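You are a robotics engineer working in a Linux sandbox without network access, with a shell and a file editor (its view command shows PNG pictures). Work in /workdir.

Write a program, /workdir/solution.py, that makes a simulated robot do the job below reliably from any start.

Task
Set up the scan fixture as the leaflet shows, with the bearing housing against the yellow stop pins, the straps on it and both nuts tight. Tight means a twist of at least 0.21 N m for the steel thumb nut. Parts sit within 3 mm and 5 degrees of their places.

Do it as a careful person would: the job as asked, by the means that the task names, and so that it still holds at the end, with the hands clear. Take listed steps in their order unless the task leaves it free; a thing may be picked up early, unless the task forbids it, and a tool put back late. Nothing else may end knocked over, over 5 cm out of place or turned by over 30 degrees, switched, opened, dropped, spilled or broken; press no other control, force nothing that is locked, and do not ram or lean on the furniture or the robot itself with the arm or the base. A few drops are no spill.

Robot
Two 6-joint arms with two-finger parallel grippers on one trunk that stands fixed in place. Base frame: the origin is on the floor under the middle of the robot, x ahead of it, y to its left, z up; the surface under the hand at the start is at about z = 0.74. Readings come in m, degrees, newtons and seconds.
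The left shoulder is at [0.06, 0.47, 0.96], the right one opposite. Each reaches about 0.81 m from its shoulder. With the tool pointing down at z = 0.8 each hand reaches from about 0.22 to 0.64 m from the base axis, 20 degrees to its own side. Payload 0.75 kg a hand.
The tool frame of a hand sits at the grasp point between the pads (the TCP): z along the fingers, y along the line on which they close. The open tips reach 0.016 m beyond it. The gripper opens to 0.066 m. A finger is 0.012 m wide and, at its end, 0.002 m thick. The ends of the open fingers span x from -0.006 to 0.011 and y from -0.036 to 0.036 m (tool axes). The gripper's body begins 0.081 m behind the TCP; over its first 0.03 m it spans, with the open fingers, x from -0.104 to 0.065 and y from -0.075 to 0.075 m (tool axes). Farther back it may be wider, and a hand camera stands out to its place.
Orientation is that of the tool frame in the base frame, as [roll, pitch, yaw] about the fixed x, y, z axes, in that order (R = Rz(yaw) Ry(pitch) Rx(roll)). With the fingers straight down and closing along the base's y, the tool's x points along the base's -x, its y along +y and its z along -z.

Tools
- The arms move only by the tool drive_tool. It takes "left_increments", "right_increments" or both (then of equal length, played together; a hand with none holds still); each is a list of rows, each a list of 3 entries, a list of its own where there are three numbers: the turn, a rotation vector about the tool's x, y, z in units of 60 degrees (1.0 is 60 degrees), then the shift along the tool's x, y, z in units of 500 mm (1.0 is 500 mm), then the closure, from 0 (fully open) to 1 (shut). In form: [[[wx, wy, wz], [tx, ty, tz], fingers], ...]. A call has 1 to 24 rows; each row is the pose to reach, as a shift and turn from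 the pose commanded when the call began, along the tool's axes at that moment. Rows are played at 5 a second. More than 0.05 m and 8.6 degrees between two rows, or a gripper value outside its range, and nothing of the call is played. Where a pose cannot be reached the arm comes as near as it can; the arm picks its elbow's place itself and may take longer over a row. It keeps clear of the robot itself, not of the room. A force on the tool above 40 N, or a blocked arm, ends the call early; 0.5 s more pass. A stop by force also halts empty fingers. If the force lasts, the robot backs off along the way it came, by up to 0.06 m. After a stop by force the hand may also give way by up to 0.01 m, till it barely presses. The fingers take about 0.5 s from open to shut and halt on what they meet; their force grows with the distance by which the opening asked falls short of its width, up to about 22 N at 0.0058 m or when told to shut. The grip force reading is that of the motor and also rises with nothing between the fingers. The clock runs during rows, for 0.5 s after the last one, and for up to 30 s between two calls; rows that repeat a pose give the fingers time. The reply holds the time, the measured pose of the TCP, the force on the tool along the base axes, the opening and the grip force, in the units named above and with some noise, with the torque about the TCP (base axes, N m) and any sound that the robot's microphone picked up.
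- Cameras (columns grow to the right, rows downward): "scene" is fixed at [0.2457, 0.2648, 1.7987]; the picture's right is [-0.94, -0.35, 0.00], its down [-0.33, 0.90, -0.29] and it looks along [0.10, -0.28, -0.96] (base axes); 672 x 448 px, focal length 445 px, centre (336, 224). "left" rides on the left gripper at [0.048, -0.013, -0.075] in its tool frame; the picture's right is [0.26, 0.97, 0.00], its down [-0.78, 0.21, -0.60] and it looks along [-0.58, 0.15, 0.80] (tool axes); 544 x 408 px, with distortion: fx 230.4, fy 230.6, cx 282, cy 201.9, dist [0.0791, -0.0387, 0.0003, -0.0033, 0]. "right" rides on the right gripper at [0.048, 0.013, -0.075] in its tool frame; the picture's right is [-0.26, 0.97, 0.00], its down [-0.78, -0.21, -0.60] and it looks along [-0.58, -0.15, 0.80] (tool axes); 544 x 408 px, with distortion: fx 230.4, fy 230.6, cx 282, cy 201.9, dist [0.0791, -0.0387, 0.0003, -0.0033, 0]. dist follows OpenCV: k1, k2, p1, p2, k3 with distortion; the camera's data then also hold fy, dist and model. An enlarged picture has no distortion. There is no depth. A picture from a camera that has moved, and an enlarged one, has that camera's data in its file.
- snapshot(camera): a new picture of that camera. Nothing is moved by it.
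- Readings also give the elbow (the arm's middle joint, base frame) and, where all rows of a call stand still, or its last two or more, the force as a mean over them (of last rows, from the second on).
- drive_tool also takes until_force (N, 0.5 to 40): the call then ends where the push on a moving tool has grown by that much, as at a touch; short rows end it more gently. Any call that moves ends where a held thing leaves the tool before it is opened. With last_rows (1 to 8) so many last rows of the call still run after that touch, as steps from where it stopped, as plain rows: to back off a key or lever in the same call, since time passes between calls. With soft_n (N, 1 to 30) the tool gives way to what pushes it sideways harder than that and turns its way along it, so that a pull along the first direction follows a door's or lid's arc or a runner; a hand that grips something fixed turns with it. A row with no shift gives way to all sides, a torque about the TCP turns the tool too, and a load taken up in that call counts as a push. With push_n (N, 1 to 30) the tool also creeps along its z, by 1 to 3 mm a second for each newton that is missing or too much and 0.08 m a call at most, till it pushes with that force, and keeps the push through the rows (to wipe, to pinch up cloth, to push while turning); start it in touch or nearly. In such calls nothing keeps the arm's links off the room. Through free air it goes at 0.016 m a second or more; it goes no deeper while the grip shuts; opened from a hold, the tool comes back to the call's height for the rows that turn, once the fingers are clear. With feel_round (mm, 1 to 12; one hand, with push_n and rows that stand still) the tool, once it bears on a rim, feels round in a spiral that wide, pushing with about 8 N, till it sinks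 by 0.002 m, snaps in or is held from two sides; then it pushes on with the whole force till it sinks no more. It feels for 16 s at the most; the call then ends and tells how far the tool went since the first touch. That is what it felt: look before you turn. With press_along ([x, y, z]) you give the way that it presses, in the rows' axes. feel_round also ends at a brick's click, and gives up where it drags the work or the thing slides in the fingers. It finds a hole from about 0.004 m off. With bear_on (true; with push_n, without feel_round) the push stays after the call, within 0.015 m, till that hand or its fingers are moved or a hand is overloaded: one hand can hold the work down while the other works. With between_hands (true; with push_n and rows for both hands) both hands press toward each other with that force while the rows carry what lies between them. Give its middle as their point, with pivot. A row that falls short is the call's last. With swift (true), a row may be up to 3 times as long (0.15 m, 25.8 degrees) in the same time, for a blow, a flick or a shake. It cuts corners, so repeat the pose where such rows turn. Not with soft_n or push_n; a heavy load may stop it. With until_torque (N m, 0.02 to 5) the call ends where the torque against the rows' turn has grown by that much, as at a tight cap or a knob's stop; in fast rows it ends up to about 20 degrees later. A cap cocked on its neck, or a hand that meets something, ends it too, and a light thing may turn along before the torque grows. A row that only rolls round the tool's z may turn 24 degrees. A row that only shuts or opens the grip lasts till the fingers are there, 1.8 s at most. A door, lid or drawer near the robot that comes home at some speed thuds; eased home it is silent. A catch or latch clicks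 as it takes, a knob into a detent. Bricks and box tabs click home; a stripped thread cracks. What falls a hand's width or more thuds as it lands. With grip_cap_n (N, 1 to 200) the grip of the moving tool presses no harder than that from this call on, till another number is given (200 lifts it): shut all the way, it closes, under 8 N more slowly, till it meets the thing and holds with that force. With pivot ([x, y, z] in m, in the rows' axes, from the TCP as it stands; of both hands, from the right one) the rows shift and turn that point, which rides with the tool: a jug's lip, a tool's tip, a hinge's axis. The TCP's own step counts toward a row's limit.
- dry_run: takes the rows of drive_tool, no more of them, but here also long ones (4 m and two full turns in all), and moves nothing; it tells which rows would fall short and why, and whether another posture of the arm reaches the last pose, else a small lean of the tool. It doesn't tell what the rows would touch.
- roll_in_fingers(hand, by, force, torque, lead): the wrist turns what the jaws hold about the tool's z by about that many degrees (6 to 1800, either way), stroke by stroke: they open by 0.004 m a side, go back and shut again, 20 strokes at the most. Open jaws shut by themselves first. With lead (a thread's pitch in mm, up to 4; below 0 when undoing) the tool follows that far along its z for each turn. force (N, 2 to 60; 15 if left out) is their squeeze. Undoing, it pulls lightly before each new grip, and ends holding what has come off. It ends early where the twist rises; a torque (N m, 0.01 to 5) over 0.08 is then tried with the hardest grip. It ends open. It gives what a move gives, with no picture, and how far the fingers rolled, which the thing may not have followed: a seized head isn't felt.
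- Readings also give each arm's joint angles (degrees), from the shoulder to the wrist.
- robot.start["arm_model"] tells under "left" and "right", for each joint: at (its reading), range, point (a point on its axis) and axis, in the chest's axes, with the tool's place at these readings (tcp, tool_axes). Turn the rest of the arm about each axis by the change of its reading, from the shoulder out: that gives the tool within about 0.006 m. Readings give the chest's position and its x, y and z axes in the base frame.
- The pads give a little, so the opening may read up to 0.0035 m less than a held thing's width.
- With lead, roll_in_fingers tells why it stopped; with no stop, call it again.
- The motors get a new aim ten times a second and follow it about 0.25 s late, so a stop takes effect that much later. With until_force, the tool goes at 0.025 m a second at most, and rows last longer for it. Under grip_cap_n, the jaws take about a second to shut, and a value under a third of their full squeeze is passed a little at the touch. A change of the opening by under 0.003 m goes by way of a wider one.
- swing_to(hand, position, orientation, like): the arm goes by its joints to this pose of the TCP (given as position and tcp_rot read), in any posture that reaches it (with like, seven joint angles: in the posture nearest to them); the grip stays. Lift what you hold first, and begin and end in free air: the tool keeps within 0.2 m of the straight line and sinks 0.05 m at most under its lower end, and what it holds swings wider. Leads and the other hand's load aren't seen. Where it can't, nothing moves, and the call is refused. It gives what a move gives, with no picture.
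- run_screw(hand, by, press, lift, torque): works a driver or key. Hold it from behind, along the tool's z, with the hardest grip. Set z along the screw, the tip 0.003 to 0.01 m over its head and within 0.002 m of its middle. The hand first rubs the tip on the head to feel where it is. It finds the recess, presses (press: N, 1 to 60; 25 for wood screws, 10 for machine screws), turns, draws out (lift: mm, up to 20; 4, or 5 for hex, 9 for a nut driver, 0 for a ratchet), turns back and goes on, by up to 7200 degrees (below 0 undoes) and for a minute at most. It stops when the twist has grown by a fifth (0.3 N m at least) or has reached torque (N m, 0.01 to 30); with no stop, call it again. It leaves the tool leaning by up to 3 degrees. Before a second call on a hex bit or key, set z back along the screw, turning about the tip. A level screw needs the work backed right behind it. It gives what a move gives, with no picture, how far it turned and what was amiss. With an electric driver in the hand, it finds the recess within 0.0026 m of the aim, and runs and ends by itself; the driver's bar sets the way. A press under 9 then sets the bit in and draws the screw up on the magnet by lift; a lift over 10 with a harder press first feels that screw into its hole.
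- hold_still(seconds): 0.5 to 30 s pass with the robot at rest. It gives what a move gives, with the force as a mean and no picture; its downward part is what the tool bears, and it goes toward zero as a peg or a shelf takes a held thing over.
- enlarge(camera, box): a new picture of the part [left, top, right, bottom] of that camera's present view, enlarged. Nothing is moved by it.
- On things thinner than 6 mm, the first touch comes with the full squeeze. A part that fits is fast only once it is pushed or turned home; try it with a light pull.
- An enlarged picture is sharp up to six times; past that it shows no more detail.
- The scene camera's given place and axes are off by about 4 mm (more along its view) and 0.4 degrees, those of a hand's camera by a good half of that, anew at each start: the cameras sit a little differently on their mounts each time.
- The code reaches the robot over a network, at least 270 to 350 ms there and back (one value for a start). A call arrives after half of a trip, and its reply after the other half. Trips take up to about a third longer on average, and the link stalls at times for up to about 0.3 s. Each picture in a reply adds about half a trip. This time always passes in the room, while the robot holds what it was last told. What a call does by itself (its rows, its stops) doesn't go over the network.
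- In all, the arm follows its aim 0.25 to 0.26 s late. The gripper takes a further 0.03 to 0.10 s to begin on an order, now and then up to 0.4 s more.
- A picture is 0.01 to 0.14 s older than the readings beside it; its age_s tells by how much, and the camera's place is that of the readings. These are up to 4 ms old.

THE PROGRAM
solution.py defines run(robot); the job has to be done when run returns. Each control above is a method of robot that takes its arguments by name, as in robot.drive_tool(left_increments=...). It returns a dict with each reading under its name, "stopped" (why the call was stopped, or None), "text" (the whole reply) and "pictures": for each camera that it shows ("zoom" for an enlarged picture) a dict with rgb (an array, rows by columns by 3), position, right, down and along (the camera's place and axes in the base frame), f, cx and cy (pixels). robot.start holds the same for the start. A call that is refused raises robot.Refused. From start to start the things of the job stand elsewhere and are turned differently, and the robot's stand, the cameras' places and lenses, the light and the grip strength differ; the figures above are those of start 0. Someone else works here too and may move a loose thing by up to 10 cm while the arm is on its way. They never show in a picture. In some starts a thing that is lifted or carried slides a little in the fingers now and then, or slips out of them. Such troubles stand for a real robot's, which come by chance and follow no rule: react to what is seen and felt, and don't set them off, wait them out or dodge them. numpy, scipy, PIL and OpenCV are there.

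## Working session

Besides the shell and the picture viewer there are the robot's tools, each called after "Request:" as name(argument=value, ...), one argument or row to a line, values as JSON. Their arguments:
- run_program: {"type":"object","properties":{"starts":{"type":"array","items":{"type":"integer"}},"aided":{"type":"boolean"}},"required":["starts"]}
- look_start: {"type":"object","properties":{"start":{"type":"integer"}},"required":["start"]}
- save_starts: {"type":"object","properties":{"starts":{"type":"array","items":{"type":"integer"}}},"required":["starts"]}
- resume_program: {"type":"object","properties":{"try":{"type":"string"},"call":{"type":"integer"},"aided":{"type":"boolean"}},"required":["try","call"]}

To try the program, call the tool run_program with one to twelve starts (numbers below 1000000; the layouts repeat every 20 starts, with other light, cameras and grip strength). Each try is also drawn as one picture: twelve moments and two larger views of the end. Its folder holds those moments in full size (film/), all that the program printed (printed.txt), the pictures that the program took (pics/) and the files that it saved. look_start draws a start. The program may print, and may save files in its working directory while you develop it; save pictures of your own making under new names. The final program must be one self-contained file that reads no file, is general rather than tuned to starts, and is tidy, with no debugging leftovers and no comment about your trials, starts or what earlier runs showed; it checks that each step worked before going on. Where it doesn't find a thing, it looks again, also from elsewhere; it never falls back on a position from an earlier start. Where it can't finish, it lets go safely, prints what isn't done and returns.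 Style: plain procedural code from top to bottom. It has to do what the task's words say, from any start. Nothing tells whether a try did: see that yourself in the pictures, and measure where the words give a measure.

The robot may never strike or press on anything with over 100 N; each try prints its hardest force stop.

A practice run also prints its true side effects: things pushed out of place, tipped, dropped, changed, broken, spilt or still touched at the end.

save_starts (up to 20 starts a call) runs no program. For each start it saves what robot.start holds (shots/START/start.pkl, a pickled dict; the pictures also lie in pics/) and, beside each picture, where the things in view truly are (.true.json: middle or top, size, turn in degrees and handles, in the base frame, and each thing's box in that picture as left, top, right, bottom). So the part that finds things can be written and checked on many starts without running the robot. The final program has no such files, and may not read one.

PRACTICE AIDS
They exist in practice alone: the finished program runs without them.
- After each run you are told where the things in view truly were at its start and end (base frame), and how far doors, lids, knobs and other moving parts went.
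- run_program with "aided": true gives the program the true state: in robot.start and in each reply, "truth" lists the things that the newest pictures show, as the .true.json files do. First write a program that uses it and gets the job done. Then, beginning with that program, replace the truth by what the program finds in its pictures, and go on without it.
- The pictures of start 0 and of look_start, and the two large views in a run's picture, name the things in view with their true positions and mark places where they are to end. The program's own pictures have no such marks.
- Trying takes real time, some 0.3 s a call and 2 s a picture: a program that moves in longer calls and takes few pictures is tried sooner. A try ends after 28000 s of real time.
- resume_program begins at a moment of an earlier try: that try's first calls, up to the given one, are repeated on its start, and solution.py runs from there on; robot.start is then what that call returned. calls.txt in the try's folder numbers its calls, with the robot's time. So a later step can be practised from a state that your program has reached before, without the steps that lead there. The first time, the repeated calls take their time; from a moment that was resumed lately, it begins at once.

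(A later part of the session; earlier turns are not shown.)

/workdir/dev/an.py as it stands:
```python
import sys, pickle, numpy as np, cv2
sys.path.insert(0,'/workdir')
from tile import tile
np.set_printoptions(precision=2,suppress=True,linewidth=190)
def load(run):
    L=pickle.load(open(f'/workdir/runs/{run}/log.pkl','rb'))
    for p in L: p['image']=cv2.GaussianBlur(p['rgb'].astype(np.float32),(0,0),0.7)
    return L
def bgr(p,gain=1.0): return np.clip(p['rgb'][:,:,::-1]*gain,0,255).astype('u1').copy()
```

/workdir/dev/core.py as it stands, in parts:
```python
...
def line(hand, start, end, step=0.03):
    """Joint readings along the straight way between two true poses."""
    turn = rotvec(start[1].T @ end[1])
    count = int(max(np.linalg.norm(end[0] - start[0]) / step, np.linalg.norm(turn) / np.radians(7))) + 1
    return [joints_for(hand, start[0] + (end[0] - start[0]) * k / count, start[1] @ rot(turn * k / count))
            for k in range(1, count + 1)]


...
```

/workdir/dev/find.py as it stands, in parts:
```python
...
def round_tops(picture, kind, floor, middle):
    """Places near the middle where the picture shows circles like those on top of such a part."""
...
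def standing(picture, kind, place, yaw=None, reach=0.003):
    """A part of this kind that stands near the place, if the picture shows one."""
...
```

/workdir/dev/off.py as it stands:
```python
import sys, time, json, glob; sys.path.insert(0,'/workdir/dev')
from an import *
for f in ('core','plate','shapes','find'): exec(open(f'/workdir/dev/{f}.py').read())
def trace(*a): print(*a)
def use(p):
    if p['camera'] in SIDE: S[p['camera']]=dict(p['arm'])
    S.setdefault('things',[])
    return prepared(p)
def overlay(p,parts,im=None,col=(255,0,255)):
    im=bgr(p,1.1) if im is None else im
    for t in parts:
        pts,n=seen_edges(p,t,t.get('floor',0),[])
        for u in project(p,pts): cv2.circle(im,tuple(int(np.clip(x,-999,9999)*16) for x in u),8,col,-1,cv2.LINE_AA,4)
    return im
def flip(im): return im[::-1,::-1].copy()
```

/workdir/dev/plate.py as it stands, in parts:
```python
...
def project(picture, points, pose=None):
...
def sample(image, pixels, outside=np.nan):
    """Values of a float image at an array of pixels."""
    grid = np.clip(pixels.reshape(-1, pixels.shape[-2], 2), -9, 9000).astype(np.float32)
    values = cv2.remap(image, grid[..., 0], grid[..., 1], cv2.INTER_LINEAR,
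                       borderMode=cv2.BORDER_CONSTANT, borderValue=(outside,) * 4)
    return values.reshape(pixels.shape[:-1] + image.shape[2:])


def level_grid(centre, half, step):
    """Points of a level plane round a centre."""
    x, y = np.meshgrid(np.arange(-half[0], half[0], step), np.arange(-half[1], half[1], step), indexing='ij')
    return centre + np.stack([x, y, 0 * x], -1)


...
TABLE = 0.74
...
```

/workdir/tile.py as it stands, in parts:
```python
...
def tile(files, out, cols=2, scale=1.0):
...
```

View /tmp/t.png

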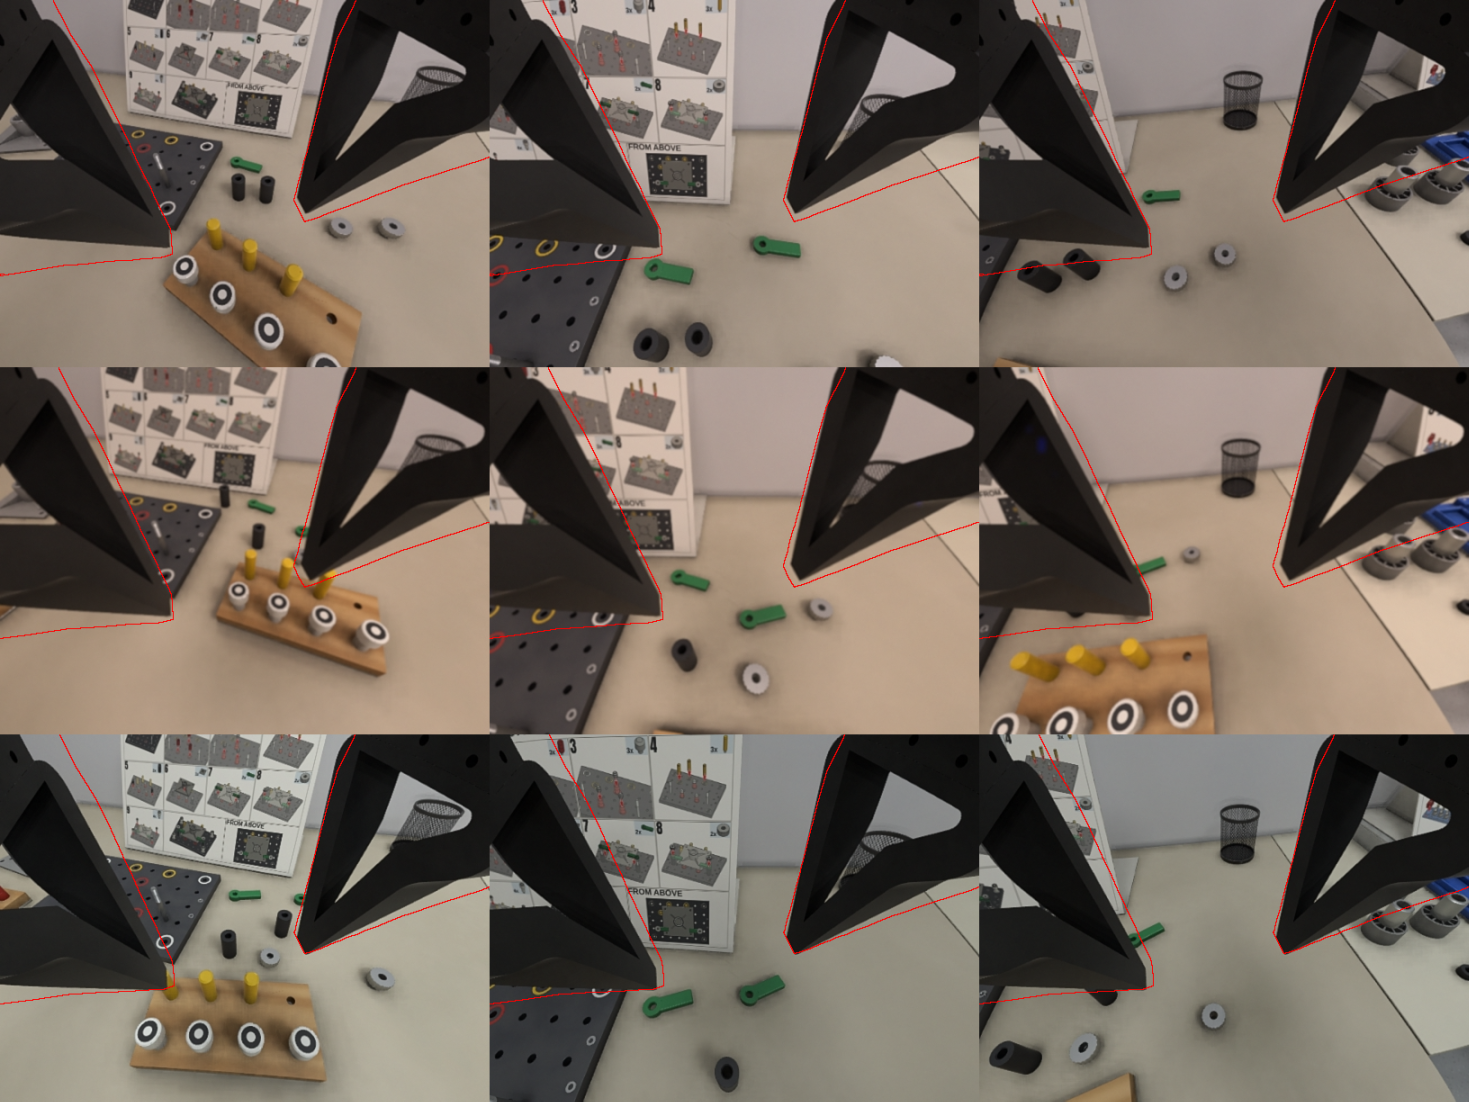

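```bash
cd /workdir && cat > /tmp/a.py <<'E'
exec(open('/workdir/dev/off.py').read())
RACK=0.761
K={'left':['standoff','button','housing'],'right':['post','pin','sleeve','strap','nut']}
for s in map(int,sys.argv[1:]):
    L=load(f'009_start{s}'); found=[]; t0=time.time()
    for i,p in enumerate(L):
        if p['tag']!='scan' or p['camera']=='scene': continue
        use(p)
        for kind in K[p['camera']]:
            if (p.get('dist') is None)==(kind=='housing'): continue
            floor=RACK if SHAPES[kind]['foot']<0 else TABLE
            mid=p['pose'][0]+p['pose'][1][:,2]*0.2
            for c in round_tops(p,kind,floor,mid):
                t=standing(p,kind,c)
                if t: found.append(dict(t,i=i))
    print('start',s,'%.0fs'%(time.time()-t0))
    for kind in SHAPES:
        groups=[]
        for t in found:
            if t['kind']!=kind: continue
            for g in groups:
                if np.linalg.norm(g[0]['pose'][0]-t['pose'][0])<0.006: g.append(t); break
            else: groups.append([t])
        if groups: print('  ',kind,'; '.join('(%d,%d) '%tuple(g[0]['pose'][0][:2]*1000)+'/'.join('%d'%(t['match']*100) for t in g) for g in groups))
E
(python /tmp/a.py 0 1 2 > /tmp/o1 & python /tmp/a.py 3 5 8 > /tmp/o2; wait); cat /tmp/o1 /tmp/o2
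```

```text
start 0 39s
   post (367,-294) 81; (381,-248) 77/77; (394,-202) 79
   pin (429,-262) 86/89; (415,-308) 86; (442,-216) 76/75
   standoff (422,247) 81/78; (403,203) 84; (441,290) 80
   sleeve (551,-260) 85/89/86; (544,-215) 85/83/87/88
   strap (661,-328) 71/64; (621,-189) 77
   housing (597,292) 81/65
   nut (538,-433) 85/82/85; (519,-370) 82/81; (531,-427) 46; (391,-241) 46; (479,-120) 55
   button (357,223) 87; (376,267) 89/92; (395,310) 92
start 1 34s
   post (473,-249) 83/84/84; (461,-296) 83/80; (449,-342) 79/80; (484,-203) 86/83
   pin (521,-262) 80/76; (533,-215) 72/72/96/77; (510,-308) 64
   standoff (468,244) 65/63/75; (483,290) 66/76; (497,335) 57/71
   sleeve (592,-298) 76/76; (590,-214) 82
   strap (651,-304) 77/47; (658,-214) 77
   housing (645,288) 52/52
   nut (472,-354) 46; (476,-298) 46; (514,-188) 45; (478,-120) 59; (597,-396) 73/75/67; (718,-335) 77; (454,-328) 47; (468,-273) 51; (483,-217) 55; (465,-282) 45
   button (420,259) 86/86; (435,304) 78; (449,350) 76/81
start 2 27s
   post (365,-259) 77/76; (380,-305) 84; (395,-350) 82; (350,-214) 78
   pin (412,-244) 88/82; (428,-289) 82; (397,-198) 85
   standoff (398,191) 82; (410,238) 82/84; (385,145) 84
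   sleeve (557,-290) 84/90/90; (617,-200) 83
   strap (557,-198) 81/78/74; (688,-340) 81/71
   housing (630,324) 80/77
   nut (408,-364) 56; (390,-310) 69; (479,-120) 53; (614,-349) 85/78; (559,-290) 51/51; (711,-291) 76/79/73
   button (361,250) 91/90; (349,204) 83; (337,158) 81
start 3 37s
   post (459,-290) 69/63; (457,-338) 66/61; (461,-242) 64/66/73; (455,-386) 67/64
   pin (511,-244) 63/54/71; (509,-292) 70/58; (507,-340) 79
   standoff (427,176) 76
   sleeve (596,-237) 77
   strap (650,-310) 69/58; (713,-201) 59
   housing (604,285) 72/67
   nut (479,-120) 51; (581,-315) 76; (667,-403) 73/59/68; (583,-307) 48
   button (379,188) 86; (368,141) 75; (357,94) 76
start 5 34s
   post (420,-342) 80; (397,-249) 78/77; (409,-296) 78; (431,-389) 89
   pin (446,-237) 75/80; (457,-284) 75/90; (469,-331) 75/82
   standoff (428,193) 85
   sleeve (551,-183) 87/86/87; (600,-216) 82
   strap (545,-268) 71/80/82/74; (683,-180) 73
   housing (625,307) 72/75
   nut (451,-410) 65; (437,-354) 53; (595,-308) 57/78/80; (479,-119) 56; (705,-332) 80/66
   button (379,204) 84; (368,158) 85; (358,111) 78
start 8 31s
   post (387,-297) 72; (390,-345) 79; (383,-249) 70/68; (380,-201) 70
   pin (433,-246) 82/82; (437,-294) 80; (430,-197) 73
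   standoff (520,235) 73/74/90; (525,283) 79/85; (529,331) 85
   sleeve (581,-187) 82; (528,-305) 84
   strap (585,-254) 63/67/64; (701,-319) 66/61
   housing (654,246) 63/76
   nut (402,-358) 54; (561,-435) 76/78/77/81; (523,-253) 71/71/60; (479,-120) 54; (527,-247) 50
   button (471,240) 76/77/82; (475,287) 81/82; (479,335) 83/86
```

```bash
cd /workdir && ls dev && cat > /tmp/a.py <<'E'
exec(open('/workdir/dev/off.py').read())
# where does the leaflet stand: level views of the table from the scene camera and hand cameras
ims=[]
for s in (0,2,3,9,15,18):
    L=load(f'009_start{s}')
    g=level_grid(np.array([0.70,0,0.74]),(0.2,0.55),0.0015); acc=np.full(g.shape,np.nan,np.float32)
    for i in (27,12,24,9,21,6,3,18):
        p=use(L[i]); im=p['image'].copy(); im[np.isnan(p['edges'])]=np.nan
        v=sample(im,project(p,g)); front=((g-p['pose'][0])@p['pose'][1])[...,2]>0.05; ok=np.isfinite(v[...,0])&front&np.isnan(acc[...,0]); acc[ok]=v[ok]
    im=np.nan_to_num(acc*1.3).clip(0,255).astype('u1')[:,:,::-1].copy()
    for x in (0.6,0.7,0.75,0.8): cv2.line(im,(0,int((x-0.5)/0.0015)),(733,int((x-0.5)/0.0015)),(0,0,255),1)
    for y in np.arange(-0.5,0.51,0.1): cv2.line(im,(int((y+0.55)/0.0015),0),(int((y+0.55)/0.0015),270),(255,0,0),1)
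    ims.append(flip(im))
tile(ims,'/tmp/t.png',2,1)
E
python /tmp/a.py
```

```text
an.py
build.sh
core.py
e1.py
e2.py
e3.py
e4.py
find.py
kin.py
off.py
plate.py
plate0.py
shapes.py
trace.py
vis0.py
```

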